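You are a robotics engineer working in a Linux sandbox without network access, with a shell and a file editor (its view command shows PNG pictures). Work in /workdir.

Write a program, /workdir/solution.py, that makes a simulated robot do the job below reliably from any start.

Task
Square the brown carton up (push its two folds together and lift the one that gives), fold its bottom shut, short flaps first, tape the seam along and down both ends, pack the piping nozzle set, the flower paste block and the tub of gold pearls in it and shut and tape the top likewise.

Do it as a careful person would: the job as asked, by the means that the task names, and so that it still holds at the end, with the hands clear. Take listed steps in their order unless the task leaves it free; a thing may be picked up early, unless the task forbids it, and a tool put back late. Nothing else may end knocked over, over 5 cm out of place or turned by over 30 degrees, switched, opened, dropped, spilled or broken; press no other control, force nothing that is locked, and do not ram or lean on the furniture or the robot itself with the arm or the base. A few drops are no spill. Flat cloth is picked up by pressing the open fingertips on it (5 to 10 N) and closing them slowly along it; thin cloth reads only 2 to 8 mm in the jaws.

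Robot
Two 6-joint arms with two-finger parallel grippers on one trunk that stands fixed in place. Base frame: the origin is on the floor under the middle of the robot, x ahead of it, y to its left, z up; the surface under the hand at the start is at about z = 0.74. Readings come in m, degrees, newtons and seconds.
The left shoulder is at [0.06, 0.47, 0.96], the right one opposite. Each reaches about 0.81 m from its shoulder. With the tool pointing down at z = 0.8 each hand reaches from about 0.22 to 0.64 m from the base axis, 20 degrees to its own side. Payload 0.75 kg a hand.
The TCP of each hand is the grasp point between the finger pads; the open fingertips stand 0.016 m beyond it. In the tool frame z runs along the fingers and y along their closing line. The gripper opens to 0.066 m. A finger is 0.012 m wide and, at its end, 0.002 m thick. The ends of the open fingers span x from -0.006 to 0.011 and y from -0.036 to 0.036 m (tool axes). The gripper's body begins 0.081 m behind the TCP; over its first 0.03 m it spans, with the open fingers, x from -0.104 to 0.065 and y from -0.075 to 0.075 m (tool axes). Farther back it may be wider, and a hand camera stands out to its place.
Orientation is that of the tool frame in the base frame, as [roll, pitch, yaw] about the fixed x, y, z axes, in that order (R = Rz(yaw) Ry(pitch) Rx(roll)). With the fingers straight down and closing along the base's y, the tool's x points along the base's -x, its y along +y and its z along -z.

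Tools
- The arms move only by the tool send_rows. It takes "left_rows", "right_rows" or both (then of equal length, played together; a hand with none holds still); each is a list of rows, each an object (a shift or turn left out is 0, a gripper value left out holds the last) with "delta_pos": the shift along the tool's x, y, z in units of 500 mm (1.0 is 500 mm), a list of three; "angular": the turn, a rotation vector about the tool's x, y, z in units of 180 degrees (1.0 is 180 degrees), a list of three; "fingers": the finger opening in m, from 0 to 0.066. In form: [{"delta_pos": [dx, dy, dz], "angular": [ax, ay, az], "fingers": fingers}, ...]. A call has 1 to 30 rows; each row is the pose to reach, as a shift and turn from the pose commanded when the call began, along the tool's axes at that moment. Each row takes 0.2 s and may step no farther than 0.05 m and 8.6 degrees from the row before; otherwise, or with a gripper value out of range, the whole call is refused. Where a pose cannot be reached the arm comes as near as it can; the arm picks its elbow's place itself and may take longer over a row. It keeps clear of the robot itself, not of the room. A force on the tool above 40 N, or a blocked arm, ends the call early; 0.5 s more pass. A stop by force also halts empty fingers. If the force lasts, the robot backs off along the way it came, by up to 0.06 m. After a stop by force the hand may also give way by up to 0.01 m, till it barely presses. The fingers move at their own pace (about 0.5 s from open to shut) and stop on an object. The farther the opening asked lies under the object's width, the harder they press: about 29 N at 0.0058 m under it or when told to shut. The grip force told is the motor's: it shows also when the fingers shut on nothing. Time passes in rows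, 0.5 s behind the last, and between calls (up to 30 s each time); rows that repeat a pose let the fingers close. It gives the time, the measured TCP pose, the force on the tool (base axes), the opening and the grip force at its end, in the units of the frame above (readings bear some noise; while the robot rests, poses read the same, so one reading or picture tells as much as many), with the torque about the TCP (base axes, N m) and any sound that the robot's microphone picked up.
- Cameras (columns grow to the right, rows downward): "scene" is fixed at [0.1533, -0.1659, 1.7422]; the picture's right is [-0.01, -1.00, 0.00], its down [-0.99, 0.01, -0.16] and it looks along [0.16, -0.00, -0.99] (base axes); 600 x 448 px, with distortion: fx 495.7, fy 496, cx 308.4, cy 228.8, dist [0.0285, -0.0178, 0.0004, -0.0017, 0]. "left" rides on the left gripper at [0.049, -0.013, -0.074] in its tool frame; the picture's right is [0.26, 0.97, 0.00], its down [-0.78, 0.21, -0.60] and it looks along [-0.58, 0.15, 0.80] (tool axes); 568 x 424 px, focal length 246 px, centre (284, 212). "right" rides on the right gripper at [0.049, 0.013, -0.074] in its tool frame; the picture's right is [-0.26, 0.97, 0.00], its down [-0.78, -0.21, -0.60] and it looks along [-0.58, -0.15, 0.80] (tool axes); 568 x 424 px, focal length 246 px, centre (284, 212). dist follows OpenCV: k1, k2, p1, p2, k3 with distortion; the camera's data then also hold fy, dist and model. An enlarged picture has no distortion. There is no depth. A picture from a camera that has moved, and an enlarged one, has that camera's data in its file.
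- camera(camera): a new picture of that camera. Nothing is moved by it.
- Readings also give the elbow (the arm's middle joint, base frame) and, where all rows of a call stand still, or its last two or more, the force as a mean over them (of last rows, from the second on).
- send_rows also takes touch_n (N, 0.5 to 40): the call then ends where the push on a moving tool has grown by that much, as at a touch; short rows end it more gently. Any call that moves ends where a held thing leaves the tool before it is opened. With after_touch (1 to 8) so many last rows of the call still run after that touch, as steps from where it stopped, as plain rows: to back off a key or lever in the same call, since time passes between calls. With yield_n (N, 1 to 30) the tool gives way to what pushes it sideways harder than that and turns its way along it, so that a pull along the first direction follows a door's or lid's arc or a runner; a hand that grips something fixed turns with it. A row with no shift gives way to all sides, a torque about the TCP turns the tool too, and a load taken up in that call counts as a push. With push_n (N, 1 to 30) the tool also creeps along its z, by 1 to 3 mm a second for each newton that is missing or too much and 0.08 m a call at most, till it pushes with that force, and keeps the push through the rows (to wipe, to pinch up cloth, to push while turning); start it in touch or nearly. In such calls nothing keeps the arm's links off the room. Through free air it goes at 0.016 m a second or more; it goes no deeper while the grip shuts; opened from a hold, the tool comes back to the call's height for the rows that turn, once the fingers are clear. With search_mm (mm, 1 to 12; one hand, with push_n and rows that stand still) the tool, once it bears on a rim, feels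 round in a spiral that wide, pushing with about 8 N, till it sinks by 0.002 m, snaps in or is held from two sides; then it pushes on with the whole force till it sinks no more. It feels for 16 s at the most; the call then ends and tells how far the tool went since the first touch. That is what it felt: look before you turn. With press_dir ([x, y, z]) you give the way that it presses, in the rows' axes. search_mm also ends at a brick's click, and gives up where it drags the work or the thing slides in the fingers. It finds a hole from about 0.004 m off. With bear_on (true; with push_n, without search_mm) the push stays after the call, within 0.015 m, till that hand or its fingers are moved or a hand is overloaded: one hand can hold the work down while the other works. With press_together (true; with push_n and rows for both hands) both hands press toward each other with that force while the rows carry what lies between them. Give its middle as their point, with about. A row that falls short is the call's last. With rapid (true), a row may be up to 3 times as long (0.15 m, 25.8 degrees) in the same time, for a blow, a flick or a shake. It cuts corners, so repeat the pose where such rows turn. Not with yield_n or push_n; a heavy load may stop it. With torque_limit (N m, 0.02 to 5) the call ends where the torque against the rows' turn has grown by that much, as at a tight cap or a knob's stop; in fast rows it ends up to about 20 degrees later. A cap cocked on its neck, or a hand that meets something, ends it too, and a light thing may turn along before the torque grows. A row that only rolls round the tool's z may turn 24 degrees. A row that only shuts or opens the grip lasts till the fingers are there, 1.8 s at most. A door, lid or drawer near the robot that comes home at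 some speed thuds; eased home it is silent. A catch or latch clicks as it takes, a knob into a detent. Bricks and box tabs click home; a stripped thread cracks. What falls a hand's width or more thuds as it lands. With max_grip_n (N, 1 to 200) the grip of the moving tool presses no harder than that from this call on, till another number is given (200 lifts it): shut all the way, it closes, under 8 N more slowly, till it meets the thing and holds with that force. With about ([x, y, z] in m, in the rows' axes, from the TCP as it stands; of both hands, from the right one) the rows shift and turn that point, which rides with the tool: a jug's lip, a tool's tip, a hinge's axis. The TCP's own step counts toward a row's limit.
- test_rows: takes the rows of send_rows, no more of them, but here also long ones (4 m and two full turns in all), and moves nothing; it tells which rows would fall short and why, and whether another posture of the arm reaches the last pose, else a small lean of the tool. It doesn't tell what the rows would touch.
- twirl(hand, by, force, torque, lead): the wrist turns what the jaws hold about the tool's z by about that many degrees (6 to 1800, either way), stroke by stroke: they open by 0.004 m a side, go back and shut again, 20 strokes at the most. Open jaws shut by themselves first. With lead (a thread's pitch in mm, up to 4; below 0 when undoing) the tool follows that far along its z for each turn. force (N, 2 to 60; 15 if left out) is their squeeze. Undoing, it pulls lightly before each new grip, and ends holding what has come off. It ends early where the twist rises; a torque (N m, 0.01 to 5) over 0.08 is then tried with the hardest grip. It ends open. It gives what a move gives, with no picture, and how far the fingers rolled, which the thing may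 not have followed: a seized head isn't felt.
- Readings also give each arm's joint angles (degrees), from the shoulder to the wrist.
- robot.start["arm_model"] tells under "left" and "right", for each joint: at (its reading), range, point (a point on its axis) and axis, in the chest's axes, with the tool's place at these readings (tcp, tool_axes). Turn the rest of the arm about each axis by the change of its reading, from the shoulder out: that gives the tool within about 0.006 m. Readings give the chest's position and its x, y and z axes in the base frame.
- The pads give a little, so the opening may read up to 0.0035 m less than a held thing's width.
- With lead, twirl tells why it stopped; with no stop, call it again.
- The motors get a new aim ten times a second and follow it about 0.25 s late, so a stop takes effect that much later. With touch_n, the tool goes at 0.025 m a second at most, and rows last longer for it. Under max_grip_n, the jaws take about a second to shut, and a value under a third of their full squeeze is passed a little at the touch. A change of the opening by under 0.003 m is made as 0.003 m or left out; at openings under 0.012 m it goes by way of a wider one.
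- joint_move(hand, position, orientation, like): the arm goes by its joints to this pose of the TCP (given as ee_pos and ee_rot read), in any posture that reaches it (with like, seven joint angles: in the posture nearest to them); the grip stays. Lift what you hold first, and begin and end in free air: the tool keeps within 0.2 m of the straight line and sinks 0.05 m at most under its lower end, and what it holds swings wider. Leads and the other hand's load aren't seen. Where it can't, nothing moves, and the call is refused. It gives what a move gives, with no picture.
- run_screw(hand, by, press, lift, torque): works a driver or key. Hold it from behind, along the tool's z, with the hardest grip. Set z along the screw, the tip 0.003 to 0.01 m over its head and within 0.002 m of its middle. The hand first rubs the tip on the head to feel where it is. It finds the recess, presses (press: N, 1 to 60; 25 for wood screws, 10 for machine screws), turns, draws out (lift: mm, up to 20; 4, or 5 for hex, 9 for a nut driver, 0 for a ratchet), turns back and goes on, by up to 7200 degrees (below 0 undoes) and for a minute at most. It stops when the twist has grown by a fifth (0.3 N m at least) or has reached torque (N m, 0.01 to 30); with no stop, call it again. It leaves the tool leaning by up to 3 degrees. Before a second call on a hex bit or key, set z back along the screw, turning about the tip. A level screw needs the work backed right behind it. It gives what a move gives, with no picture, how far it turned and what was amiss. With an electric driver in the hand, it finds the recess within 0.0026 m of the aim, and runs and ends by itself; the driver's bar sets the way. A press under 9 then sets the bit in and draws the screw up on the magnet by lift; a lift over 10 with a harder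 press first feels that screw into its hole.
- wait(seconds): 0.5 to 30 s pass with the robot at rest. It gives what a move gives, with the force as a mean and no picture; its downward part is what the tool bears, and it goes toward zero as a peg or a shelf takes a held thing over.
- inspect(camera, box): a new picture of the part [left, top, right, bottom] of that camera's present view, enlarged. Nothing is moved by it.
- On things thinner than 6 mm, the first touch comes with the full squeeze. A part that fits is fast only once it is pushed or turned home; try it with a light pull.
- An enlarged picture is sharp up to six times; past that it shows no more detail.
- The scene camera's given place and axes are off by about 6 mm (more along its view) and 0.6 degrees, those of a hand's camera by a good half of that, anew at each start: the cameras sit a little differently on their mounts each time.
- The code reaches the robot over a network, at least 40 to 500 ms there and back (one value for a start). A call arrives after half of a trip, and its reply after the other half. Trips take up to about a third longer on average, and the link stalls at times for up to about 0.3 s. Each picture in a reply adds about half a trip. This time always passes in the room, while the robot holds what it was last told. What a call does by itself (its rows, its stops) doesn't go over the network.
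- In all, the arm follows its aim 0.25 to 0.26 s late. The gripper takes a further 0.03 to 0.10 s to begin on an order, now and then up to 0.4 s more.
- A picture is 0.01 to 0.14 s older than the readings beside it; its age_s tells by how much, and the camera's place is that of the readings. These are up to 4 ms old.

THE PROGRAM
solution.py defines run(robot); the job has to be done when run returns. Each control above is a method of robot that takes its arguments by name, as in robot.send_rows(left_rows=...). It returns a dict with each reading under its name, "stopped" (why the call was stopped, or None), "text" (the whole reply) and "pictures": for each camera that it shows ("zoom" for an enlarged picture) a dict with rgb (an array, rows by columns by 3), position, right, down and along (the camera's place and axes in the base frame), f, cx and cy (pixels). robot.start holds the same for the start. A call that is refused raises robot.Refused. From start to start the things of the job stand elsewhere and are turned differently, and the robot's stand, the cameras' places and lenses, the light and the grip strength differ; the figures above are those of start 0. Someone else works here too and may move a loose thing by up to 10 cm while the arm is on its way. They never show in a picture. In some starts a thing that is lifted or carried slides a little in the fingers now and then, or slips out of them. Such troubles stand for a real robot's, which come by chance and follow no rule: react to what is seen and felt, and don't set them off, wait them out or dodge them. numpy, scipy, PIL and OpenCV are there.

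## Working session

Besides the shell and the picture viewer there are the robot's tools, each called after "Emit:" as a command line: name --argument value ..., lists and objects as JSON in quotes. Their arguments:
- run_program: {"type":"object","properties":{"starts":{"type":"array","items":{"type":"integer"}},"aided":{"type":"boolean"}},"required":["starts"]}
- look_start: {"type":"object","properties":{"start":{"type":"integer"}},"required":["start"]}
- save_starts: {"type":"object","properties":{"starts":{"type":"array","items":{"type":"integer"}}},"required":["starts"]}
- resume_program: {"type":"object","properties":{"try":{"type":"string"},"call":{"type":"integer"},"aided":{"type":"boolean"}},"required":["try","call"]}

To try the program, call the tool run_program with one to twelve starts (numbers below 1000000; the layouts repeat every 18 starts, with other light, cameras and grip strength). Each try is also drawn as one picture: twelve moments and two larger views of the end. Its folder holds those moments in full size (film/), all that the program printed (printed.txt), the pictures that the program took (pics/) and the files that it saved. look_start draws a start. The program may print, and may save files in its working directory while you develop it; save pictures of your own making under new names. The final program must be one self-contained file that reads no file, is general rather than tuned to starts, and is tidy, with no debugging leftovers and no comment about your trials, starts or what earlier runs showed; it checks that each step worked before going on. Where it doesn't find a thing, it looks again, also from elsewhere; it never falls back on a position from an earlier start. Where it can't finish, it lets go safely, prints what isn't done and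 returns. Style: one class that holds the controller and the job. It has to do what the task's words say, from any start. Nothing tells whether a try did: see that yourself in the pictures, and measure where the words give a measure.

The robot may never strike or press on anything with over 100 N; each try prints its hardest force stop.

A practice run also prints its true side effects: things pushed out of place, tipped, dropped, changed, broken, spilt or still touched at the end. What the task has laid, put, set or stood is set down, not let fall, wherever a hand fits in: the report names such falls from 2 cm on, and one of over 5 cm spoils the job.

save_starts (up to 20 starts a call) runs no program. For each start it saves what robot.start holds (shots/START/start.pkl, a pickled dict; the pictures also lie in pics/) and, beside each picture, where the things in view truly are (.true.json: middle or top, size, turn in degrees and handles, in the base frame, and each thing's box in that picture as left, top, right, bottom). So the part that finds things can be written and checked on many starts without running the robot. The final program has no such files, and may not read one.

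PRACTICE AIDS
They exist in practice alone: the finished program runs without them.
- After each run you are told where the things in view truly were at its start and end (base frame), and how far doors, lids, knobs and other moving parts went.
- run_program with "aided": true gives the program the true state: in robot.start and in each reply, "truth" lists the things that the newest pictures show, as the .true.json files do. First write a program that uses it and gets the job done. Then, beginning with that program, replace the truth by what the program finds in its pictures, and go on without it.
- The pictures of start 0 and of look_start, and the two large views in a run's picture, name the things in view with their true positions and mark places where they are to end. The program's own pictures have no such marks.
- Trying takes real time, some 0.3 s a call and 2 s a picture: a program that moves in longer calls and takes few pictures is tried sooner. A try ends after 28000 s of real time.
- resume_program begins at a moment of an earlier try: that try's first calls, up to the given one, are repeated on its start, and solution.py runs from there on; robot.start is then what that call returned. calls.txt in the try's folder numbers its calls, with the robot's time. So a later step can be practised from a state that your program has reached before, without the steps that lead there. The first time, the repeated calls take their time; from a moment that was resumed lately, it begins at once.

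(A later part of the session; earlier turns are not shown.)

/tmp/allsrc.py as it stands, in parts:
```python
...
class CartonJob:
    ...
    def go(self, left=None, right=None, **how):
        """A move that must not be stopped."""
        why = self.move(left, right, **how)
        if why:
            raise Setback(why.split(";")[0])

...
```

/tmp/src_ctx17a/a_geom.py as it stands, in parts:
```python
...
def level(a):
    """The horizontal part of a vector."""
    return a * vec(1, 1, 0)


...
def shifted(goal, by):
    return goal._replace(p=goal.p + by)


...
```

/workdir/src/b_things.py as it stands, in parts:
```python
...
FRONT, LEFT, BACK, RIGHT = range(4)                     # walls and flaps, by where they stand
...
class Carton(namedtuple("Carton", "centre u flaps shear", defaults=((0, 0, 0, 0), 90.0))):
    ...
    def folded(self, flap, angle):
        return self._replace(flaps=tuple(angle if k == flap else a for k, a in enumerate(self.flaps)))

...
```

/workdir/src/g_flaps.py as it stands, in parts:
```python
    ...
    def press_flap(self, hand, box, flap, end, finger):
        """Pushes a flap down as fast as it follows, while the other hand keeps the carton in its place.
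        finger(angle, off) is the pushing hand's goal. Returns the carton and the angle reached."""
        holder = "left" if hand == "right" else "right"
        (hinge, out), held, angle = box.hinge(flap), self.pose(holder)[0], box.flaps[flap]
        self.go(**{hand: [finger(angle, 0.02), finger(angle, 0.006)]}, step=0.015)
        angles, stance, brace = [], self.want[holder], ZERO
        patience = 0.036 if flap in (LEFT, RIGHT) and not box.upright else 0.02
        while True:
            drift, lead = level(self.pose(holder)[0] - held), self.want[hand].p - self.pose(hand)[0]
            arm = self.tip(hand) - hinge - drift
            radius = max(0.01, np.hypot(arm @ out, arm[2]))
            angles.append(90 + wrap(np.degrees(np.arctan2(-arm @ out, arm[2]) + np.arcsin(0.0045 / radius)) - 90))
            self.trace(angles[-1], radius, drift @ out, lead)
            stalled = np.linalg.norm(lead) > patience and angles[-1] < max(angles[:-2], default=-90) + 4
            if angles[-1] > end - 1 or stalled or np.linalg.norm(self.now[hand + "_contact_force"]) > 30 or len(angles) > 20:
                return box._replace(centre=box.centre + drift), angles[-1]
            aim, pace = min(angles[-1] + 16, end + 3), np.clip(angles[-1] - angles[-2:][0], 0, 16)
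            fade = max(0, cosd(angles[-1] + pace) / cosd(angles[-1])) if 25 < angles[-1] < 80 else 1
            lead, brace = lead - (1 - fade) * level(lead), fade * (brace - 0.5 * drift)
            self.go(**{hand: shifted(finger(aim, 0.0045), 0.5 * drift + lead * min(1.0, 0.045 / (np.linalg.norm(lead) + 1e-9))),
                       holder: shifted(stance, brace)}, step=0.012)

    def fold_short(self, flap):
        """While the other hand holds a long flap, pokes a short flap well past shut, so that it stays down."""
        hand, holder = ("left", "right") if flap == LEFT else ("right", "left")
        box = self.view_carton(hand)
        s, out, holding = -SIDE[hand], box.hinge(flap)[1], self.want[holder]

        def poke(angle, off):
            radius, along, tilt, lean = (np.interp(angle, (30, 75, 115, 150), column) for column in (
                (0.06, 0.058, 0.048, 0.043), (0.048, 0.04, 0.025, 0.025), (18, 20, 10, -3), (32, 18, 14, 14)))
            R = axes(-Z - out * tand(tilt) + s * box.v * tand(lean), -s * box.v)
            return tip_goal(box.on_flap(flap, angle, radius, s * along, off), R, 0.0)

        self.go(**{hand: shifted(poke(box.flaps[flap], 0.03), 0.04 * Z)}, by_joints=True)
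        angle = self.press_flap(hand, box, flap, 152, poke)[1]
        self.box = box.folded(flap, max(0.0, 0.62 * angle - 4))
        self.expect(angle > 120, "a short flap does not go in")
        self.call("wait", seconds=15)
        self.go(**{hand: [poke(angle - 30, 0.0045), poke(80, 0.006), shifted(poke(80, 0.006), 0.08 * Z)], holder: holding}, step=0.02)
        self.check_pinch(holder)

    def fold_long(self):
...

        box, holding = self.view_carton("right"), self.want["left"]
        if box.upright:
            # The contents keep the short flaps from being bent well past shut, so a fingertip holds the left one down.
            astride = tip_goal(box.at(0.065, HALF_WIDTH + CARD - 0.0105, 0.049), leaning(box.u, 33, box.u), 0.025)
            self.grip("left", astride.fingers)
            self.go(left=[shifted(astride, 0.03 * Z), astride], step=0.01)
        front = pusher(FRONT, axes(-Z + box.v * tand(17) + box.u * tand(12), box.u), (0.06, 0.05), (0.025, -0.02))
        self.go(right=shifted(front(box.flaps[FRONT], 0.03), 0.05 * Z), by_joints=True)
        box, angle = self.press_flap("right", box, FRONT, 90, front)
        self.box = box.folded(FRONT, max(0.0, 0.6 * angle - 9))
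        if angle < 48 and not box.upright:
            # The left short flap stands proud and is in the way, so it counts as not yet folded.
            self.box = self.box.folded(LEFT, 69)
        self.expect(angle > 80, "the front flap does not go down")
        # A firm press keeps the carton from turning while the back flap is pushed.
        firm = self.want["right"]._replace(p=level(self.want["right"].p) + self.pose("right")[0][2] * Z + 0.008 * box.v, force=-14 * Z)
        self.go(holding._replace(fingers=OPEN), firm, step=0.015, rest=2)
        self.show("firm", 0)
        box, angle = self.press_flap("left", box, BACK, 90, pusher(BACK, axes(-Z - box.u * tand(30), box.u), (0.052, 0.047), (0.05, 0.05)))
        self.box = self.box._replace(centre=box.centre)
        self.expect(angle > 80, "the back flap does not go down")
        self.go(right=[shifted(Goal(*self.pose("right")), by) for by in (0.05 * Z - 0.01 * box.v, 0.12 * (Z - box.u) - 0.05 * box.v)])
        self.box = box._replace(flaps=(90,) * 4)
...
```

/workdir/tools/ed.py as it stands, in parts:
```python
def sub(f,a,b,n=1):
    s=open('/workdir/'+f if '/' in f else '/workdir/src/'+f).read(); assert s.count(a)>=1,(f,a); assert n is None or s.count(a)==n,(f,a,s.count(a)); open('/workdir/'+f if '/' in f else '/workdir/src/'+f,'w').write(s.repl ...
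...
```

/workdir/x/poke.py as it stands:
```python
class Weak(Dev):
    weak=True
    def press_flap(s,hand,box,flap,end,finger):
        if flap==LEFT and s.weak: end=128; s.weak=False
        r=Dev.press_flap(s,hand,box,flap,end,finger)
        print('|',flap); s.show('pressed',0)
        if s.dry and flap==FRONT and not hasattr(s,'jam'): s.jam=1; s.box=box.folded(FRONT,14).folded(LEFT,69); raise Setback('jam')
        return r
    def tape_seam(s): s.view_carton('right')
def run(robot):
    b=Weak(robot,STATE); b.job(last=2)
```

```bash
cd /workdir; python3 - <<'E'
exec(open('/workdir/tools/ed.py').read())
sub('g_flaps.py','''            stalled = np.linalg.norm(lead) > patience and angles[-1] < max(angles[:-2], default=-90) + 4
            if angles[-1] > end - 1 or stalled or np.linalg.norm(self.now[hand + "_contact_force"]) > 30 or len(angles) > 20:
                return box._replace(centre=box.centre + drift), angles[-1]
            aim, pace = min(angles[-1] + 16, end + 3), np.clip(angles[-1] - angles[-2:][0], 0, 16)
''','''            aim, pace = min(angles[-1] + 16, end + 3), np.clip(angles[-1] - angles[-2:][0], 0, 16)
            stalled = np.linalg.norm(lead) > patience and angles[-1] < max(angles[:-2], default=-90) + 4
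            jammed = abs(drift @ out) > 0.019 and pace < 3.5 or np.linalg.norm(self.now[hand + "_contact_force"]) > 30
            if angles[-1] > end - 1 or stalled or jammed or len(angles) > 20:
                return box._replace(centre=box.centre + drift), angles[-1]
''')
sub('g_flaps.py','''            lead, brace = lead - (1 - fade) * level(lead), fade * (brace - 0.5 * drift)
            self.go(**{hand: shifted(finger(aim, 0.0045), 0.5 * drift + lead * min(1.0, 0.045 / (np.linalg.norm(lead) + 1e-9))),
                       holder: shifted(stance, brace)}, step=0.012)
''','''            lead, brace = capped(lead - (1 - fade) * level(lead), 0.045), capped(fade * (brace - 0.5 * drift), 0.042)
            self.go(**{hand: shifted(finger(aim, 0.0045), 0.5 * drift + lead), holder: shifted(stance, brace)}, step=0.012)
''')
sub('g_flaps.py','''        self.go(right=shifted(front(box.flaps[FRONT], 0.03), 0.05 * Z), by_joints=True)
''','''        clear = shifted(front(box.flaps[FRONT], 0.03), 0.05 * Z)
        self.go(right=clear, by_joints=True)
''')
sub('g_flaps.py','''            self.box = self.box.folded(LEFT, 69)
''','''            self.box = self.box.folded(LEFT, 69)
            self.go(holding, clear, step=0.012)
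''')
sub('g_flaps.py','self.press_flap(hand, box, flap, 152, poke)[1]','self.press_flap(hand, box, flap, 157 if flap == LEFT else 152, poke)[1]')
E
grep -n "def unit" -B2 -A10 src/a_geom.py; grep -n "1e-9" src/*.py; sed -n '/def press_flap/,/def fold_long/p' src/g_flaps.py
```

```text
22-
23-
24:def unit(a):
25-    return np.asarray(a, float) / np.linalg.norm(a)
26-
27-
28-def level(a):
29-    """The horizontal part of a vector."""
30-    return a * vec(1, 1, 0)
31-
32-
33-def sind(degrees):
34-    return np.sin(np.radians(degrees))
src/b_vision.py:89:    normals = along[:, ::-1] * [1, -1] / (np.linalg.norm(along, axis=1, keepdims=True) + 1e-9)
    def press_flap(self, hand, box, flap, end, finger):
        """Pushes a flap down as fast as it follows, while the other hand keeps the carton in its place.
        finger(angle, off) is the pushing hand's goal. Returns the carton and the angle reached."""
        holder = "left" if hand == "right" else "right"
        (hinge, out), held, angle = box.hinge(flap), self.pose(holder)[0], box.flaps[flap]
        self.go(**{hand: [finger(angle, 0.02), finger(angle, 0.006)]}, step=0.015)
        angles, stance, brace = [], self.want[holder], ZERO
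        patience = 0.036 if flap in (LEFT, RIGHT) and not box.upright else 0.02
        while True:
            drift, lead = level(self.pose(holder)[0] - held), self.want[hand].p - self.pose(hand)[0]
            arm = self.tip(hand) - hinge - drift
            radius = max(0.01, np.hypot(arm @ out, arm[2]))
            angles.append(90 + wrap(np.degrees(np.arctan2(-arm @ out, arm[2]) + np.arcsin(0.0045 / radius)) - 90))
            self.trace(angles[-1], radius, drift @ out, lead)
            aim, pace = min(angles[-1] + 16, end + 3), np.clip(angles[-1] - angles[-2:][0], 0, 16)
            stalled = np.linalg.norm(lead) > patience and angles[-1] < max(angles[:-2], default=-90) + 4
            jammed = abs(drift @ out) > 0.019 and pace < 3.5 or np.linalg.norm(self.now[hand + "_contact_force"]) > 30
            if angles[-1] > end - 1 or stalled or jammed or len(angles) > 20:
                return box._replace(centre=box.centre + drift), angles[-1]
            fade = max(0, cosd(angles[-1] + pace) / cosd(angles[-1])) if 25 < angles[-1] < 80 else 1
            lead, brace = capped(lead - (1 - fade) * level(lead), 0.045), capped(fade * (brace - 0.5 * drift), 0.042)
            self.go(**{hand: shifted(finger(aim, 0.0045), 0.5 * drift + lead), holder: shifted(stance, brace)}, step=0.012)

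    def fold_short(self, flap):
        """While the other hand holds a long flap, pokes a short flap well past shut, so that it stays down."""
        hand, holder = ("left", "right") if flap == LEFT else ("right", "left")
        box = self.view_carton(hand)
        s, out, holding = -SIDE[hand], box.hinge(flap)[1], self.want[holder]

        def poke(angle, off):
            radius, along, tilt, lean = (np.interp(angle, (30, 75, 115, 150), column) for column in (
                (0.06, 0.058, 0.048, 0.043), (0.048, 0.04, 0.025, 0.025), (18, 20, 10, -3), (32, 18, 14, 14)))
            R = axes(-Z - out * tand(tilt) + s * box.v * tand(lean), -s * box.v)
            return tip_goal(box.on_flap(flap, angle, radius, s * along, off), R, 0.0)

        self.go(**{hand: shifted(poke(box.flaps[flap], 0.03), 0.04 * Z)}, by_joints=True)
        angle = self.press_flap(hand, box, flap, 157 if flap == LEFT else 152, poke)[1]
        self.box = box.folded(flap, max(0.0, 0.62 * angle - 4))
        self.expect(angle > 120, "a short flap does not go in")
        self.call("wait", seconds=15)
        self.go(**{hand: [poke(angle - 30, 0.0045), poke(80, 0.006), shifted(poke(80, 0.006), 0.08 * Z)], holder: holding}, step=0.02)
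        self.check_pinch(holder)

    def fold_long(self):
```

```bash
cd /workdir; python3 - <<'E'
exec(open('/workdir/tools/ed.py').read())
sub('a_geom.py','''def level(a):
''','''def capped(a, length):
    """A vector, cut to this length if it is longer."""
    return a * length / max(length, np.linalg.norm(a))


def level(a):
''')
E
python3 tools/mk2.py x/poke.py; tools/d.sh 0 13;  python3 tools/mk2.py x/all.py; tools/d.sh 0 12 13 8; python3 tools/final.py; cp solution.py out/final_B.py; rm -rf /tmp/src_ctx18a; cp -r src /tmp/src_ctx18a; diff out/final_A.py out/final_B.py
```

```text
== 0: stand_up l plate 10@82; fold_short arms 17@135; press_flap arms 20@165
== 13: fold_short arms 17@129; press_flap arms 20@159
== 0: stand_up l plate 10@82; fold_short arms 15@328
== 12: pick l plate 9@19; grip l plate 9@20; stand_up l plate 10@82; fold_short arms 15@328
== 13: fold_short arms 14@322
== 8: pick l plate 6@19; grip l plate 6@20; stand_up l plate 10@82; fold_short arms 15@328
unused: []
unknown self.*: {'kind'}
2153 lines; longest 140 ; over 140: 0
27a28,32
> def capped(a, length):
>     """A vector, cut to this length if it is longer."""
>     return a * length / max(length, np.linalg.norm(a))
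> 
> 
244a250,253
>     @property
>     def upright(self):
>         return self.centre[2] < ON_BOTTOM + 0.03
> 
272c281
<         lower = (0 if self.centre[2] > ON_BOTTOM + 0.03 else 90,) * 4
---
>         lower = (90 if self.upright else 0,) * 4
560c569,570
<     return max([fit for fit in fits if fit[0][3] > 15] + [(np.r_[flat, 2], share)], key=lambda fit: fit[1])
---
>     doubt = 0.25 * (abs(wrap(flat[2] - guess[2])) > 50)
>     return max([fit for fit in fits if fit[0][3] > 15] + [(np.r_[flat, 2], share - doubt)], key=lambda fit: fit[1])
1633a1644
>         patience = 0.036 if flap in (LEFT, RIGHT) and not box.upright else 0.02
1639,1641d1649
<             stalled = np.linalg.norm(lead) > 0.02 and angles[-1] < max(angles[:-2], default=-90) + 4
<             if angles[-1] > end - 1 or stalled or np.linalg.norm(self.now[hand + "_contact_force"]) > 30 or len(angles) > 20:
<                 return box._replace(centre=box.centre + drift), angles[-1]
1642a1651,1654
>             stalled = np.linalg.norm(lead) > patience and angles[-1] < max(angles[:-2], default=-90) + 4
>             jammed = abs(drift @ out) > 0.019 and pace < 3.5 or np.linalg.norm(self.now[hand + "_contact_force"]) > 30
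>             if angles[-1] > end - 1 or stalled or jammed or len(angles) > 20:
>                 return box._replace(centre=box.centre + drift), angles[-1]
1644,1646c1656,1657
<             lead, brace = lead - (1 - fade) * level(lead), fade * (brace - 0.5 * drift)
<             self.go(**{hand: shifted(finger(aim, 0.0045), 0.5 * drift + lead * min(1.0, 0.045 / (np.linalg.norm(lead) + 1e-9))),
<                        holder: shifted(stance, brace)}, step=0.012)
---
>             lead, brace = capped(lead - (1 - fade) * level(lead), 0.045), capped(fade * (brace - 0.5 * drift), 0.042)
>             self.go(**{hand: shifted(finger(aim, 0.0045), 0.5 * drift + lead), holder: shifted(stance, brace)}, step=0.012)
1661c1672
<         angle = self.press_flap(hand, box, flap, 152, poke)[1]
---
>         angle = self.press_flap(hand, box, flap, 157 if flap == LEFT else 152, poke)[1]
1677c1688
<         if box.centre[2] == ON_BOTTOM:
---
>         if box.upright:
1683c1694,1695
<         self.go(right=shifted(front(box.flaps[FRONT], 0.03), 0.05 * Z), by_joints=True)
---
>         clear = shifted(front(box.flaps[FRONT], 0.03), 0.05 * Z)
>         self.go(right=clear, by_joints=True)
1685a1698,1701
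>         if angle < 48 and not box.upright:
>             # The left short flap stands proud and is in the way, so it counts as not yet folded.
>             self.box = self.box.folded(LEFT, 69)
>             self.go(holding, clear, step=0.012)
1710c1726
<             if not self.box.near(self.spot("folding"), 0.035, 14):
---
>             if self.box.flaps[FRONT] > 0 or not self.box.near(self.spot("folding"), 0.035, 14):
1989c2005
<         self.attempt(self.shut, tries=4)
---
>         self.attempt(self.shut, tries=5)
2023c2039
<         if box.centre[2] == ON_BOTTOM:
---
>         if box.upright:
2076c2092
<         upright = self.box is not None and self.box.centre[2] == ON_BOTTOM
---
>         upright = self.box is not None and self.box.upright
```

Emit:
run_program --starts '[223,224,225,226,227,228,229,230,231,232,233,234]'

```text
start 223: the program ran to its end; ended at 887 s after 394 calls; force stops 0; side effects: none; picture: runs/079_start223/film.png
truly, at the start (base frame, m): piping nozzle set middle [0.406, 0.011, 0.76], turned 168.0 degrees; brown carton inside top [0.471, -0.192, 0.818], turned -124.0 degrees; flower paste block middle [0.519, 0.045, 0.757], turned -83.0 degrees; tub of gold pearls middle [0.6, 0.086, 0.772], turned -97.0 degrees; brown carton back bottom flap middle [0.349, -0.291, 0.751], turned to 0.0 degrees (shut 90.0, open 0.0); brown carton back wall middle [0.423, -0.341, 0.751], turned to 178.0 degrees (shut 90.0, open 0.0); brown carton right bottom flap middle [0.336, -0.318, 0.744], turned to -0.0 degrees (shut 90.0, open 0.0); brown carton back top flap middle [0.496, -0.391, 0.751], turned to 0.0 degrees (shut 90.0, open 0.0); brown carton front bottom flap middle [0.434, -0.167, 0.742], turned to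 0.0 degrees (shut 90.0, open 0.0); brown carton left bottom flap middle [0.454, -0.144, 0.748], turned to 0.0 degrees (shut 90.0, open 0.0); brown carton left wall middle [0.524, -0.192, 0.748], turned to 2.0 degrees (shut 90.0, open 0.0); brown carton front top flap middle [0.581, -0.267, 0.742], turned to 0.0 degrees (shut 90.0, open 0.0); brown carton left top flap middle [0.594, -0.24, 0.748], turned to 0.0 degrees (shut 90.0, open 0.0); red tape gun middle [0.502, -0.554, 0.769], turned 14.0 degrees
truly, at the end (base frame, m): brown carton middle [0.319, -0.184, 0.866], turned -35.0 degrees; piping nozzle set middle [0.477, 0.342, 0.76], turned -91.0 degrees; brown carton inside top [0.363, -0.121, 0.911], turned -35.0 degrees; flower paste block middle [0.566, 0.337, 0.757], turned -90.0 degrees; tub of gold pearls middle [0.555, 0.237, 0.772], turned -129.0 degrees
truly, parts that move: brown carton back bottom flap turns from 90 (shut) to 0 (open) degrees: 0 at the start, -22.2 to 90.3 on the way, 53.3 at the end; brown carton back wall turns from 90 (shut) to 0 (open) degrees: 178 at the start, 45 to 178 on the way, 90.6 at the end; brown carton right bottom flap turns from 90 (shut) to 0 (open) degrees: -0 at the start, -0 to 148.8 on the way, 90 at the end; brown carton back top flap turns from 90 (shut) to 0 (open) degrees: 0 at the start, -2.5 to 2.5 on the way, 1.4 at the end; brown carton front bottom flap turns from 90 (shut) to 0 (open) degrees: 0 at the start, -3.5 to 90.3 on the way, 53.2 at the end; brown carton left bottom flap turns from 90 (shut) to 0 (open) degrees: 0 at the start, 0 to 142.4 on the way, 87.6 at the end; brown carton left wall turns from 90 (shut) to 0 (open) degrees: 2 at the start, 2 to 135 on the way, 89.4 at the end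; brown carton front top flap turns from 90 (shut) to 0 (open) degrees: 0 at the start, -1.8 to 4.8 on the way, -0.3 at the end
calibrate: the carton was moved during the survey
calibrate: the carton was moved during the survey
shut: the carton is not seen
tape_seam: the carton is not seen
tape_seam: the carton is not seen
tape_seam: the carton is not seen
tape_seam: the carton is not seen
tape_seam: the carton is not seen
tape_seam: the carton is not seen
Giving up, as the carton is not seen. Not done: shut and tape its bottom; turn it over; pack the three things; shut and tape its top.

start 224: the program ran to its end; ended at 1620 s after 824 calls; force stops 0; side effects: none; picture: runs/079_start224/film.png
truly, at the start (base frame, m): brown carton middle [0.318, -0.072, 0.742], turned -119.0 degrees; piping nozzle set middle [0.239, 0.158, 0.76], turned -105.0 degrees; brown carton inside top [0.279, -0.05, 0.818], turned -119.0 degrees; flower paste block middle [0.346, 0.152, 0.757], turned 69.0 degrees; tub of gold pearls middle [0.466, 0.174, 0.772], turned -113.0 degrees; red tape gun middle [0.335, -0.44, 0.769], turned 1.0 degrees; brown carton left bottom flap middle [0.259, -0.004, 0.748], turned to 0.0 degrees (shut 90.0, open 0.0); brown carton left wall middle [0.333, -0.046, 0.748], turned to 2.0 degrees (shut 90.0, open 0.0); brown carton front bottom flap middle [0.241, -0.029, 0.742], turned to 0.0 degrees (shut 90.0, open 0.0); brown carton back top flap middle [0.322, -0.246, 0.751], turned to 0.0 degrees (shut 90.0, open 0.0); brown carton left top flap middle [0.407, -0.088, 0.748], turned to 0.0 degrees (shut 90.0, open 0.0); brown carton front top flap middle [0.395, -0.116, 0.742], turned to 0.0 degrees (shut 90.0, open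 0.0); brown carton back wall middle [0.244, -0.203, 0.751], turned to 178.0 degrees (shut 90.0, open 0.0); carton leaflet middle [0.579, -0.124, 0.873], turned -92.0 degrees; brown carton back bottom flap middle [0.167, -0.159, 0.751], turned to 0.0 degrees (shut 90.0, open 0.0)
truly, at the end (base frame, m): brown carton middle [0.267, -0.211, 0.792], turned 138.0 degrees; tub of gold pearls middle [0.301, -0.178, 0.775], turned -160.0 degrees; red tape gun middle [0.432, -0.571, 0.767], turned 43.0 degrees
truly, parts that move: brown carton left bottom flap turns from 90 (shut) to 0 (open) degrees: 0 at the start, 0 to 147.7 on the way, 89.7 at the end; brown carton left wall turns from 90 (shut) to 0 (open) degrees: 2 at the start, 2 to 135 on the way, 92.1 at the end; brown carton front bottom flap turns from 90 (shut) to 0 (open) degrees: 0 at the start, -2.6 to 90.4 on the way, 90 at the end; brown carton back top flap turns from 90 (shut) to 0 (open) degrees: 0 at the start, -28.1 to 90.3 on the way, 90.3 at the end; brown carton left top flap turns from 90 (shut) to 0 (open) degrees: 0 at the start, 0 to 138.8 on the way, 90 at the end; brown carton front top flap turns from 90 (shut) to 0 (open) degrees: 0 at the start, -28.1 to 90.3 on the way, 90.3 at the end; brown carton back wall turns from 90 (shut) to 0 (open) degrees: 178 at the start, 45 to 178 on the way, 87.9 at the end; brown carton back bottom flap turns from 90 (shut) to 0 (open) degrees: 0 at the start, -26.3 to 90.3 on the way, 90 at the end
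tape_seam: stopped in row 7 (right hand): the held thing left the tool
tape_seam: stopped in row 8 (right hand): the held thing left the tool
tape_seam: the tape gun is not seen
tape_seam: the tape gun is not seen
tape_seam: the tape gun is not seen
tape_seam: the tape gun is not seen
tape_seam: the tape gun is not seen
Giving up, as the tape gun is not seen. Not done: shut and tape its top.
return_gun: the tape gun is not seen
return_gun: the tape gun is not seen
return_gun: the tape gun is not seen
Giving up, as the tape gun is not seen. Not done: put the tape gun back.

start 225: the program ran to its end; ended at 1095 s after 576 calls; force stops 0; side effects: none; picture: runs/079_start225/film.png
truly, at the start (base frame, m): brown carton middle [0.395, -0.206, 0.742], turned -121.0 degrees; piping nozzle set middle [0.283, 0.086, 0.76], turned -71.0 degrees; brown carton inside top [0.356, -0.183, 0.818], turned -121.0 degrees; flower paste block middle [0.405, 0.045, 0.757], turned -61.0 degrees; tub of gold pearls middle [0.494, 0.05, 0.772], turned -99.0 degrees; brown carton back top flap middle [0.393, -0.38, 0.751], turned to 0.0 degrees (shut 90.0, open 0.0); brown carton front top flap middle [0.471, -0.252, 0.742], turned to 0.0 degrees (shut 90.0, open 0.0); brown carton left top flap middle [0.483, -0.224, 0.748], turned to 0.0 degrees (shut 90.0, open 0.0); brown carton back wall middle [0.317, -0.334, 0.751], turned to 178.0 degrees (shut 90.0, open 0.0); brown carton left wall middle [0.41, -0.18, 0.748], turned to 2.0 degrees (shut 90.0, open 0.0); carton leaflet middle [0.701, -0.301, 0.873], turned -89.0 degrees; red tape gun middle [0.393, -0.547, 0.769], turned 13.0 degrees; brown carton back bottom flap middle [0.241, -0.288,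 0.751], turned to 0.0 degrees (shut 90.0, open 0.0); brown carton front bottom flap middle [0.319, -0.16, 0.742], turned to 0.0 degrees (shut 90.0, open 0.0); brown carton left bottom flap middle [0.338, -0.136, 0.748], turned to 0.0 degrees (shut 90.0, open 0.0)
truly, at the end (base frame, m): brown carton middle [0.305, -0.21, 0.792], turned 139.0 degrees; red tape gun middle [0.395, -0.548, 0.769], turned 12.0 degrees
truly, parts that move: brown carton back top flap turns from 90 (shut) to 0 (open) degrees: 0 at the start, -27.5 to 90.3 on the way, 90.3 at the end; brown carton front top flap turns from 90 (shut) to 0 (open) degrees: 0 at the start, -26.2 to 90.3 on the way, 90.1 at the end; brown carton left top flap turns from 90 (shut) to 0 (open) degrees: 0 at the start, 0 to 138.8 on the way, 90 at the end; brown carton back wall turns from 90 (shut) to 0 (open) degrees: 178 at the start, 45 to 178 on the way, 87.9 at the end; brown carton left wall turns from 90 (shut) to 0 (open) degrees: 2 at the start, 2 to 135 on the way, 92.1 at the end; brown carton back bottom flap turns from 90 (shut) to 0 (open) degrees: 0 at the start, -22 to 90.4 on the way, 90 at the end; brown carton front bottom flap turns from 90 (shut) to 0 (open) degrees: 0 at the start, -2.9 to 90.3 on the way, 90 at the end; brown carton left bottom flap turns from 90 (shut) to 0 (open) degrees: 0 at the start, 0 to 141.4 on the way, 89.7 at the end

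start 226: the program ran to its end; ended at 1264 s after 590 calls; force stops 0; side effects: none; picture: runs/079_start226/film.png
truly, at the start (base frame, m): brown carton middle [0.352, -0.018, 0.742], turned -101.0 degrees; piping nozzle set middle [0.284, 0.248, 0.76], turned 39.0 degrees; brown carton inside top [0.308, -0.01, 0.818], turned -101.0 degrees; flower paste block middle [0.398, 0.242, 0.757], turned -127.0 degrees; tub of gold pearls middle [0.494, 0.216, 0.772], turned -70.0 degrees; brown carton back wall middle [0.324, -0.165, 0.751], turned to 178.0 degrees (shut 90.0, open 0.0); brown carton left wall middle [0.357, 0.012, 0.748], turned to 2.0 degrees (shut 90.0, open 0.0); brown carton back bottom flap middle [0.237, -0.149, 0.751], turned to 0.0 degrees (shut 90.0, open 0.0); brown carton back top flap middle [0.412, -0.181, 0.751], turned to 0.0 degrees (shut 90.0, open 0.0); brown carton front bottom flap middle [0.264, -0.002, 0.742], turned to 0.0 degrees (shut 90.0, open 0.0); brown carton front top flap middle [0.439, -0.034, 0.742], turned to 0.0 degrees (shut 90.0, open 0.0); brown carton left bottom flap middle [0.274, 0.027, 0.748], turned to 0.0 degrees (shut 90.0, open 0.0); brown carton left top flap middle [0.441, -0.004, 0.748], turned to 0.0 degrees (shut 90.0, open 0.0); red tape gun middle [0.389, -0.362, 0.769], turned 20.0 degrees; carton leaflet middle [0.708, -0.068, 0.873], turned -92.0 degrees
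truly, at the end (base frame, m): brown carton middle [0.31, -0.214, 0.792], turned 141.0 degrees
truly, parts that move: brown carton back wall turns from 90 (shut) to 0 (open) degrees: 178 at the start, 45 to 178 on the way, 88.8 at the end; brown carton left wall turns from 90 (shut) to 0 (open) degrees: 2 at the start, 2 to 135 on the way, 91.2 at the end; brown carton back bottom flap turns from 90 (shut) to 0 (open) degrees: 0 at the start, -27.1 to 90.4 on the way, 90 at the end; brown carton back top flap turns from 90 (shut) to 0 (open) degrees: 0 at the start, -29.4 to 90.3 on the way, 90.3 at the end; brown carton front bottom flap turns from 90 (shut) to 0 (open) degrees: 0 at the start, -5 to 90.4 on the way, 90 at the end; brown carton front top flap turns from 90 (shut) to 0 (open) degrees: 0 at the start, -29 to 90.3 on the way, 90.1 at the end; brown carton left bottom flap turns from 90 (shut) to 0 (open) degrees: 0 at the start, 0 to 141.7 on the way, 89.7 at the end; brown carton left top flap turns from 90 (shut) to 0 (open) degrees: 0 at the start, 0 to 138.9 on the way, 90 at the end
pack: the tub of gold pearls is not in the jaws

start 227: the program ran to its end; ended at 1227 s after 571 calls; force stops 0; side effects: none; picture: runs/079_start227/film.png
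truly, at the start (base frame, m): brown carton middle [0.32, -0.1, 0.742], turned -90.0 degrees; piping nozzle set middle [0.239, 0.066, 0.76], turned -116.0 degrees; brown carton inside top [0.275, -0.1, 0.818], turned -90.0 degrees; flower paste block middle [0.366, 0.084, 0.757], turned 67.0 degrees; tub of gold pearls middle [0.445, 0.105, 0.772], turned -90.0 degrees; brown carton back wall middle [0.32, -0.25, 0.751], turned to 178.0 degrees (shut 90.0, open 0.0); brown carton left wall middle [0.32, -0.07, 0.748], turned to 2.0 degrees (shut 90.0, open 0.0); brown carton left bottom flap middle [0.235, -0.07, 0.748], turned to 0.0 degrees (shut 90.0, open 0.0); brown carton left top flap middle [0.405, -0.07, 0.748], turned to 0.0 degrees (shut 90.0, open 0.0); brown carton front bottom flap middle [0.231, -0.1, 0.742], turned to 0.0 degrees (shut 90.0, open 0.0); brown carton front top flap middle [0.409, -0.1, 0.742], turned to 0.0 degrees (shut 90.0, open 0.0); brown carton back bottom flap middle [0.231, -0.25, 0.751], turned to 0.0 degrees (shut 90.0, open 0.0); brown carton back top flap middle [0.409, -0.25, 0.751], turned to 0.0 degrees (shut 90.0, open 0.0); carton leaflet middle [0.64, -0.175, 0.873], turned -90.0 degrees; red tape gun middle [0.345, -0.495, 0.769], turned 10.0 degrees
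truly, at the end (base frame, m): brown carton middle [0.303, -0.211, 0.792], turned 142.0 degrees; red tape gun middle [0.346, -0.495, 0.769], turned 9.0 degrees
truly, parts that move: brown carton back wall turns from 90 (shut) to 0 (open) degrees: 178 at the start, 45 to 178 on the way, 88 at the end; brown carton left wall turns from 90 (shut) to 0 (open) degrees: 2 at the start, 2 to 135 on the way, 92 at the end; brown carton left bottom flap turns from 90 (shut) to 0 (open) degrees: 0 at the start, -0.2 to 142 on the way, 89.7 at the end; brown carton left top flap turns from 90 (shut) to 0 (open) degrees: 0 at the start, 0 to 138.8 on the way, 90 at the end; brown carton front bottom flap turns from 90 (shut) to 0 (open) degrees: 0 at the start, -2.5 to 90.4 on the way, 90 at the end; brown carton front top flap turns from 90 (shut) to 0 (open) degrees: 0 at the start, -27.6 to 90.3 on the way, 90.1 at the end; brown carton back bottom flap turns from 90 (shut) to 0 (open) degrees: 0 at the start, -23.5 to 90.4 on the way, 90 at the end; brown carton back top flap turns from 90 (shut) to 0 (open) degrees: 0 at the start, -27.9 to 90.3 on the way, 90.3 at the end

start 228: the program ran to its end; ended at 1050 s after 579 calls; force stops 0; side effects: none; picture: runs/079_start228/film.png
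truly, at the start (base frame, m): brown carton middle [0.346, -0.027, 0.742], turned -103.0 degrees; piping nozzle set middle [0.243, 0.197, 0.76], turned -85.0 degrees; brown carton inside top [0.302, -0.017, 0.818], turned -103.0 degrees; flower paste block middle [0.334, 0.194, 0.757], turned -75.0 degrees; tub of gold pearls middle [0.435, 0.198, 0.772], turned -106.0 degrees; brown carton left wall middle [0.352, 0.002, 0.748], turned to 2.0 degrees (shut 90.0, open 0.0); brown carton back wall middle [0.312, -0.173, 0.751], turned to 178.0 degrees (shut 90.0, open 0.0); brown carton front top flap middle [0.432, -0.047, 0.742], turned to 0.0 degrees (shut 90.0, open 0.0); brown carton left top flap middle [0.435, -0.017, 0.748], turned to 0.0 degrees (shut 90.0, open 0.0); brown carton back top flap middle [0.398, -0.193, 0.751], turned to 0.0 degrees (shut 90.0, open 0.0); brown carton front bottom flap middle [0.259, -0.007, 0.742], turned to 0.0 degrees (shut 90.0, open 0.0); brown carton left bottom flap middle [0.27, 0.021, 0.748], turned to 0.0 degrees (shut 90.0, open 0.0); brown carton back bottom flap middle [0.225, -0.153, 0.751], turned to 0.0 degrees (shut 90.0, open 0.0); carton leaflet middle [0.63, -0.135, 0.873], turned -91.0 degrees; red tape gun middle [0.349, -0.373, 0.769], turned 22.0 degrees
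truly, at the end (base frame, m): brown carton middle [0.294, -0.21, 0.792], turned 137.0 degrees
truly, parts that move: brown carton left wall turns from 90 (shut) to 0 (open) degrees: 2 at the start, 2 to 135 on the way, 91.2 at the end; brown carton back wall turns from 90 (shut) to 0 (open) degrees: 178 at the start, 45 to 178 on the way, 88.8 at the end; brown carton front top flap turns from 90 (shut) to 0 (open) degrees: 0 at the start, -28.6 to 90.3 on the way, 90.2 at the end; brown carton left top flap turns from 90 (shut) to 0 (open) degrees: 0 at the start, 0 to 138.9 on the way, 89.9 at the end; brown carton back top flap turns from 90 (shut) to 0 (open) degrees: 0 at the start, -29.1 to 90.3 on the way, 90.3 at the end; brown carton front bottom flap turns from 90 (shut) to 0 (open) degrees: 0 at the start, -3.8 to 90.4 on the way, 90 at the end; brown carton left bottom flap turns from 90 (shut) to 0 (open) degrees: 0 at the start, 0 to 147.8 on the way, 89.7 at the end; brown carton back bottom flap turns from 90 (shut) to 0 (open) degrees: 0 at the start, -27.2 to 90.3 on the way, 90 at the end

start 229: the program ran to its end; ended at 1044 s after 573 calls; force stops 0; side effects: none; picture: runs/079_start229/film.png
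truly, at the start (base frame, m): piping nozzle set middle [0.354, 0.029, 0.76], turned -83.0 degrees; brown carton inside top [0.405, -0.181, 0.818], turned -116.0 degrees; flower paste block middle [0.439, 0.005, 0.757], turned -93.0 degrees; tub of gold pearls middle [0.525, 0.002, 0.772], turned -73.0 degrees; brown carton back wall middle [0.38, -0.336, 0.751], turned to 178.0 degrees (shut 90.0, open 0.0); brown carton back top flap middle [0.46, -0.374, 0.751], turned to 0.0 degrees (shut 90.0, open 0.0); brown carton back bottom flap middle [0.3, -0.297, 0.751], turned to 0.0 degrees (shut 90.0, open 0.0); brown carton front top flap middle [0.525, -0.239, 0.742], turned to 0.0 degrees (shut 90.0, open 0.0); brown carton left bottom flap middle [0.382, -0.137, 0.748], turned to 0.0 degrees (shut 90.0, open 0.0); brown carton left wall middle [0.458, -0.174, 0.748], turned to 2.0 degrees (shut 90.0, open 0.0); brown carton left top flap middle [0.534, -0.211, 0.748], turned to 0.0 degrees (shut 90.0, open 0.0); red tape gun middle [0.429, -0.577, 0.769], turned 14.0 degrees; brown carton front bottom flap middle [0.365, -0.162, 0.742], turned to 0.0 degrees (shut 90.0, open 0.0); carton leaflet middle [0.726, -0.25, 0.873], turned -85.0 degrees
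truly, at the end (base frame, m): brown carton middle [0.318, -0.21, 0.792], turned 144.0 degrees; red tape gun middle [0.429, -0.581, 0.769], turned 14.0 degrees
truly, parts that move: brown carton back wall turns from 90 (shut) to 0 (open) degrees: 178 at the start, 45 to 178 on the way, 87.9 at the end; brown carton back top flap turns from 90 (shut) to 0 (open) degrees: 0 at the start, -27.3 to 90.3 on the way, 90.3 at the end; brown carton back bottom flap turns from 90 (shut) to 0 (open) degrees: 0 at the start, -24.3 to 90.4 on the way, 90 at the end; brown carton front top flap turns from 90 (shut) to 0 (open) degrees: 0 at the start, -27 to 90.3 on the way, 90.2 at the end; brown carton left bottom flap turns from 90 (shut) to 0 (open) degrees: 0 at the start, 0 to 141.2 on the way, 89.7 at the end; brown carton left wall turns from 90 (shut) to 0 (open) degrees: 2 at the start, 2 to 135 on the way, 92.1 at the end; brown carton left top flap turns from 90 (shut) to 0 (open) degrees: 0 at the start, 0 to 138.9 on the way, 90 at the end; brown carton front bottom flap turns from 90 (shut) to 0 (open) degrees: 0 at the start, -3.5 to 90.4 on the way, 90 at the end

start 230: the program ran to its end; ended at 1054 s after 577 calls; force stops 0; side effects: none; picture: runs/079_start230/film.png
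truly, at the start (base frame, m): brown carton middle [0.357, -0.128, 0.742], turned -79.0 degrees; piping nozzle set middle [0.286, 0.131, 0.76], turned -15.0 degrees; brown carton inside top [0.313, -0.137, 0.818], turned -79.0 degrees; flower paste block middle [0.407, 0.136, 0.757], turned 154.0 degrees; tub of gold pearls middle [0.513, 0.115, 0.772], turned -90.0 degrees; brown carton back wall middle [0.386, -0.275, 0.751], turned to 178.0 degrees (shut 90.0, open 0.0); brown carton back bottom flap middle [0.299, -0.293, 0.751], turned to 0.0 degrees (shut 90.0, open 0.0); brown carton back top flap middle [0.473, -0.258, 0.751], turned to 0.0 degrees (shut 90.0, open 0.0); brown carton left wall middle [0.351, -0.099, 0.748], turned to 2.0 degrees (shut 90.0, open 0.0); brown carton front bottom flap middle [0.27, -0.146, 0.742], turned to 0.0 degrees (shut 90.0, open 0.0); brown carton left top flap middle [0.434, -0.082, 0.748], turned to 0.0 degrees (shut 90.0, open 0.0); brown carton left bottom flap middle [0.268, -0.115, 0.748], turned to 0.0 degrees (shut 90.0, open 0.0); brown carton front top flap middle [0.444, -0.111, 0.742], turned to 0.0 degrees (shut 90.0, open 0.0); red tape gun middle [0.374, -0.508, 0.769], turned 23.0 degrees; carton leaflet middle [0.704, -0.239, 0.873], turned -101.0 degrees
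truly, at the end (base frame, m): brown carton middle [0.312, -0.2, 0.792], turned 138.0 degrees; red tape gun middle [0.376, -0.51, 0.769], turned 23.0 degrees
truly, parts that move: brown carton back wall turns from 90 (shut) to 0 (open) degrees: 178 at the start, 45 to 178 on the way, 87.8 at the end; brown carton back bottom flap turns from 90 (shut) to 0 (open) degrees: 0 at the start, -23.2 to 90.3 on the way, 90 at the end; brown carton back top flap turns from 90 (shut) to 0 (open) degrees: 0 at the start, -28.6 to 90.3 on the way, 90.3 at the end; brown carton left wall turns from 90 (shut) to 0 (open) degrees: 2 at the start, 2 to 135 on the way, 92.2 at the end; brown carton front bottom flap turns from 90 (shut) to 0 (open) degrees: 0 at the start, -1.8 to 90.4 on the way, 90 at the end; brown carton left top flap turns from 90 (shut) to 0 (open) degrees: 0 at the start, 0 to 138.8 on the way, 90 at the end; brown carton left bottom flap turns from 90 (shut) to 0 (open) degrees: 0 at the start, 0 to 143.3 on the way, 89.7 at the end; brown carton front top flap turns from 90 (shut) to 0 (open) degrees: 0 at the start, -29.4 to 90.3 on the way, 90.2 at the end

start 231: the program ran to its end; ended at 1115 s after 584 calls; force stops 0; side effects: none; picture: runs/079_start231/film.png
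truly, at the start (base frame, m): brown carton middle [0.429, 0.009, 0.742], turned -82.0 degrees; piping nozzle set middle [0.338, 0.259, 0.76], turned -52.0 degrees; brown carton inside top [0.385, 0.002, 0.818], turned -82.0 degrees; flower paste block middle [0.457, 0.253, 0.757], turned 19.0 degrees; tub of gold pearls middle [0.557, 0.218, 0.772], turned -65.0 degrees; brown carton left bottom flap middle [0.34, 0.026, 0.748], turned to 0.0 degrees (shut 90.0, open 0.0); brown carton front bottom flap middle [0.341, -0.004, 0.742], turned to 0.0 degrees (shut 90.0, open 0.0); brown carton back bottom flap middle [0.363, -0.153, 0.751], turned to 0.0 degrees (shut 90.0, open 0.0); brown carton left wall middle [0.424, 0.038, 0.748], turned to 2.0 degrees (shut 90.0, open 0.0); brown carton back wall middle [0.451, -0.14, 0.751], turned to 178.0 degrees (shut 90.0, open 0.0); brown carton left top flap middle [0.508, 0.051, 0.748], turned to 0.0 degrees (shut 90.0, open 0.0); brown carton front top flap middle [0.517, 0.022, 0.742], turned to 0.0 degrees (shut 90.0, open 0.0); brown carton back top flap middle [0.539, -0.127, 0.751], turned to 0.0 degrees (shut 90.0, open 0.0); red tape gun middle [0.421, -0.368, 0.769], turned 25.0 degrees
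truly, at the end (base frame, m): brown carton middle [0.31, -0.208, 0.792], turned 139.0 degrees
truly, parts that move: brown carton left bottom flap turns from 90 (shut) to 0 (open) degrees: 0 at the start, 0 to 148.7 on the way, 89.7 at the end; brown carton front bottom flap turns from 90 (shut) to 0 (open) degrees: 0 at the start, -2.5 to 90.4 on the way, 90 at the end; brown carton back bottom flap turns from 90 (shut) to 0 (open) degrees: 0 at the start, -26.8 to 90.4 on the way, 90 at the end; brown carton left wall turns from 90 (shut) to 0 (open) degrees: 2 at the start, 2 to 135 on the way, 92.1 at the end; brown carton back wall turns from 90 (shut) to 0 (open) degrees: 178 at the start, 45 to 178 on the way, 87.9 at the end; brown carton left top flap turns from 90 (shut) to 0 (open) degrees: 0 at the start, 0 to 138.8 on the way, 90 at the end; brown carton front top flap turns from 90 (shut) to 0 (open) degrees: 0 at the start, -27.8 to 90.3 on the way, 90.2 at the end; brown carton back top flap turns from 90 (shut) to 0 (open) degrees: 0 at the start, -28.7 to 90.3 on the way, 90.3 at the end

start 232: the program ran to its end; ended at 1057 s after 589 calls; force stops 0; side effects: none; picture: runs/079_start232/film.png
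truly, at the start (base frame, m): piping nozzle set middle [0.307, 0.209, 0.76], turned 14.0 degrees; brown carton inside top [0.376, -0.039, 0.818], turned -143.0 degrees; flower paste block middle [0.42, 0.137, 0.757], turned 74.0 degrees; tub of gold pearls middle [0.502, 0.13, 0.772], turned -94.0 degrees; brown carton back wall middle [0.283, -0.165, 0.751], turned to 178.0 degrees (shut 90.0, open 0.0); brown carton left wall middle [0.427, -0.057, 0.748], turned to 2.0 degrees (shut 90.0, open 0.0); brown carton back bottom flap middle [0.229, -0.094, 0.751], turned to 0.0 degrees (shut 90.0, open 0.0); brown carton front bottom flap middle [0.349, -0.004, 0.742], turned to 0.0 degrees (shut 90.0, open 0.0); brown carton left bottom flap middle [0.376, 0.011, 0.748], turned to 0.0 degrees (shut 90.0, open 0.0); brown carton back top flap middle [0.336, -0.236, 0.751], turned to 0.0 degrees (shut 90.0, open 0.0); brown carton front top flap middle [0.456, -0.146, 0.742], turned to 0.0 degrees (shut 90.0, open 0.0); brown carton left top flap middle [0.478, -0.125, 0.748], turned to 0.0 degrees (shut 90.0, open 0.0); carton leaflet middle [0.68, -0.126, 0.873], turned -98.0 degrees; red tape gun middle [0.404, -0.427, 0.769], turned 1.0 degrees
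truly, at the end (base frame, m): brown carton middle [0.307, -0.213, 0.792], turned 142.0 degrees
truly, parts that move: brown carton back wall turns from 90 (shut) to 0 (open) degrees: 178 at the start, 45 to 178 on the way, 87.9 at the end; brown carton left wall turns from 90 (shut) to 0 (open) degrees: 2 at the start, 2 to 135 on the way, 92.1 at the end; brown carton back bottom flap turns from 90 (shut) to 0 (open) degrees: 0 at the start, -26.8 to 90.5 on the way, 90 at the end; brown carton front bottom flap turns from 90 (shut) to 0 (open) degrees: 0 at the start, -7.5 to 90.4 on the way, 90 at the end; brown carton left bottom flap turns from 90 (shut) to 0 (open) degrees: 0 at the start, -0.5 to 156.8 on the way, 89.7 at the end; brown carton back top flap turns from 90 (shut) to 0 (open) degrees: 0 at the start, -28.8 to 90.3 on the way, 90.3 at the end; brown carton front top flap turns from 90 (shut) to 0 (open) degrees: 0 at the start, -28.4 to 90.3 on the way, 90.2 at the end; brown carton left top flap turns from 90 (shut) to 0 (open) degrees: 0 at the start, 0 to 138.9 on the way, 90 at the end

start 233: the program ran to its end; ended at 1348 s after 783 calls; force stops 0; side effects: none; picture: runs/079_start233/film.png
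truly, at the start (base frame, m): brown carton middle [0.32, -0.1, 0.742], turned -90.0 degrees; piping nozzle set middle [0.23, 0.092, 0.76], turned -169.0 degrees; brown carton inside top [0.275, -0.1, 0.818], turned -90.0 degrees; flower paste block middle [0.35, 0.125, 0.757], turned -90.0 degrees; tub of gold pearls middle [0.445, 0.105, 0.772], turned -90.0 degrees; red tape gun middle [0.345, -0.495, 0.769], turned 10.0 degrees; brown carton left top flap middle [0.405, -0.07, 0.748], turned to 0.0 degrees (shut 90.0, open 0.0); brown carton left wall middle [0.32, -0.07, 0.748], turned to 2.0 degrees (shut 90.0, open 0.0); brown carton back top flap middle [0.409, -0.25, 0.751], turned to 0.0 degrees (shut 90.0, open 0.0); brown carton front top flap middle [0.409, -0.1, 0.742], turned to 0.0 degrees (shut 90.0, open 0.0); brown carton left bottom flap middle [0.235, -0.07, 0.748], turned to 0.0 degrees (shut 90.0, open 0.0); carton leaflet middle [0.64, -0.175, 0.873], turned -90.0 degrees; brown carton back wall middle [0.32, -0.25, 0.751], turned to 178.0 degrees (shut 90.0, open 0.0); brown carton front bottom flap middle [0.231, -0.1, 0.742], turned to 0.0 degrees (shut 90.0, open 0.0); brown carton back bottom flap middle [0.231, -0.25, 0.751], turned to 0.0 degrees (shut 90.0, open 0.0)
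truly, at the end (base frame, m): brown carton middle [0.29, -0.213, 0.792], turned 139.0 degrees; red tape gun middle [0.345, -0.494, 0.769], turned 9.0 degrees
truly, parts that move: brown carton left top flap turns from 90 (shut) to 0 (open) degrees: 0 at the start, 0 to 138.8 on the way, 90 at the end; brown carton left wall turns from 90 (shut) to 0 (open) degrees: 2 at the start, 2 to 135 on the way, 91.9 at the end; brown carton back top flap turns from 90 (shut) to 0 (open) degrees: 0 at the start, -27.5 to 90.3 on the way, 90.3 at the end; brown carton front top flap turns from 90 (shut) to 0 (open) degrees: 0 at the start, -26.8 to 90.3 on the way, 90.1 at the end; brown carton left bottom flap turns from 90 (shut) to 0 (open) degrees: 0 at the start, -0.4 to 155.4 on the way, 89.7 at the end; brown carton back wall turns from 90 (shut) to 0 (open) degrees: 178 at the start, 45 to 178 on the way, 88.1 at the end; brown carton front bottom flap turns from 90 (shut) to 0 (open) degrees: 0 at the start, -5 to 90.4 on the way, 90 at the end; brown carton back bottom flap turns from 90 (shut) to 0 (open) degrees: 0 at the start, -14 to 90.4 on the way, 90 at the end
tape_seam: the tape does not cover the seam and both ends
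tape_seam: the tape does not cover the seam and both ends

start 234: the program ran to its end; ended at 1334 s after 583 calls; force stops 0; side effects: none; picture: runs/079_start234/film.png
truly, at the start (base frame, m): brown carton middle [0.32, -0.15, 0.742], turned -90.0 degrees; piping nozzle set middle [0.276, 0.102, 0.76], turned 77.0 degrees; brown carton inside top [0.275, -0.15, 0.818], turned -90.0 degrees; flower paste block middle [0.35, 0.075, 0.757], turned -90.0 degrees; tub of gold pearls middle [0.445, 0.055, 0.772], turned -90.0 degrees; brown carton back top flap middle [0.409, -0.3, 0.751], turned to 0.0 degrees (shut 90.0, open 0.0); brown carton left wall middle [0.32, -0.12, 0.748], turned to 2.0 degrees (shut 90.0, open 0.0); brown carton left top flap middle [0.405, -0.12, 0.748], turned to 0.0 degrees (shut 90.0, open 0.0); brown carton back wall middle [0.32, -0.3, 0.751], turned to 178.0 degrees (shut 90.0, open 0.0); brown carton left bottom flap middle [0.235, -0.12, 0.748], turned to 0.0 degrees (shut 90.0, open 0.0); brown carton front top flap middle [0.409, -0.15, 0.742], turned to 0.0 degrees (shut 90.0, open 0.0); brown carton front bottom flap middle [0.231, -0.15, 0.742], turned to 0.0 degrees (shut 90.0, open 0.0); brown carton back bottom flap middle [0.231, -0.3, 0.751], turned to 0.0 degrees (shut 90.0, open 0.0); carton leaflet middle [0.64, -0.225, 0.873], turned -90.0 degrees; red tape gun middle [0.345, -0.545, 0.769], turned 10.0 degrees
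truly, at the end (base frame, m): brown carton middle [0.297, -0.211, 0.792], turned 140.0 degrees; red tape gun middle [0.348, -0.545, 0.769], turned 10.0 degrees
truly, parts that move: brown carton back top flap turns from 90 (shut) to 0 (open) degrees: 0 at the start, -29.5 to 90.3 on the way, 90.3 at the end; brown carton left wall turns from 90 (shut) to 0 (open) degrees: 2 at the start, 2 to 135 on the way, 91.9 at the end; brown carton left top flap turns from 90 (shut) to 0 (open) degrees: 0 at the start, 0 to 138.7 on the way, 90 at the end; brown carton back wall turns from 90 (shut) to 0 (open) degrees: 178 at the start, 45 to 178 on the way, 88.1 at the end; brown carton left bottom flap turns from 90 (shut) to 0 (open) degrees: 0 at the start, 0 to 142.5 on the way, 89.7 at the end; brown carton front top flap turns from 90 (shut) to 0 (open) degrees: 0 at the start, -29 to 90.3 on the way, 90.1 at the end; brown carton front bottom flap turns from 90 (shut) to 0 (open) degrees: 0 at the start, -3.5 to 90.3 on the way, 90 at the end; brown carton back bottom flap turns from 90 (shut) to 0 (open) degrees: 0 at the start, -26.9 to 90.3 on the way, 90 at the end
```

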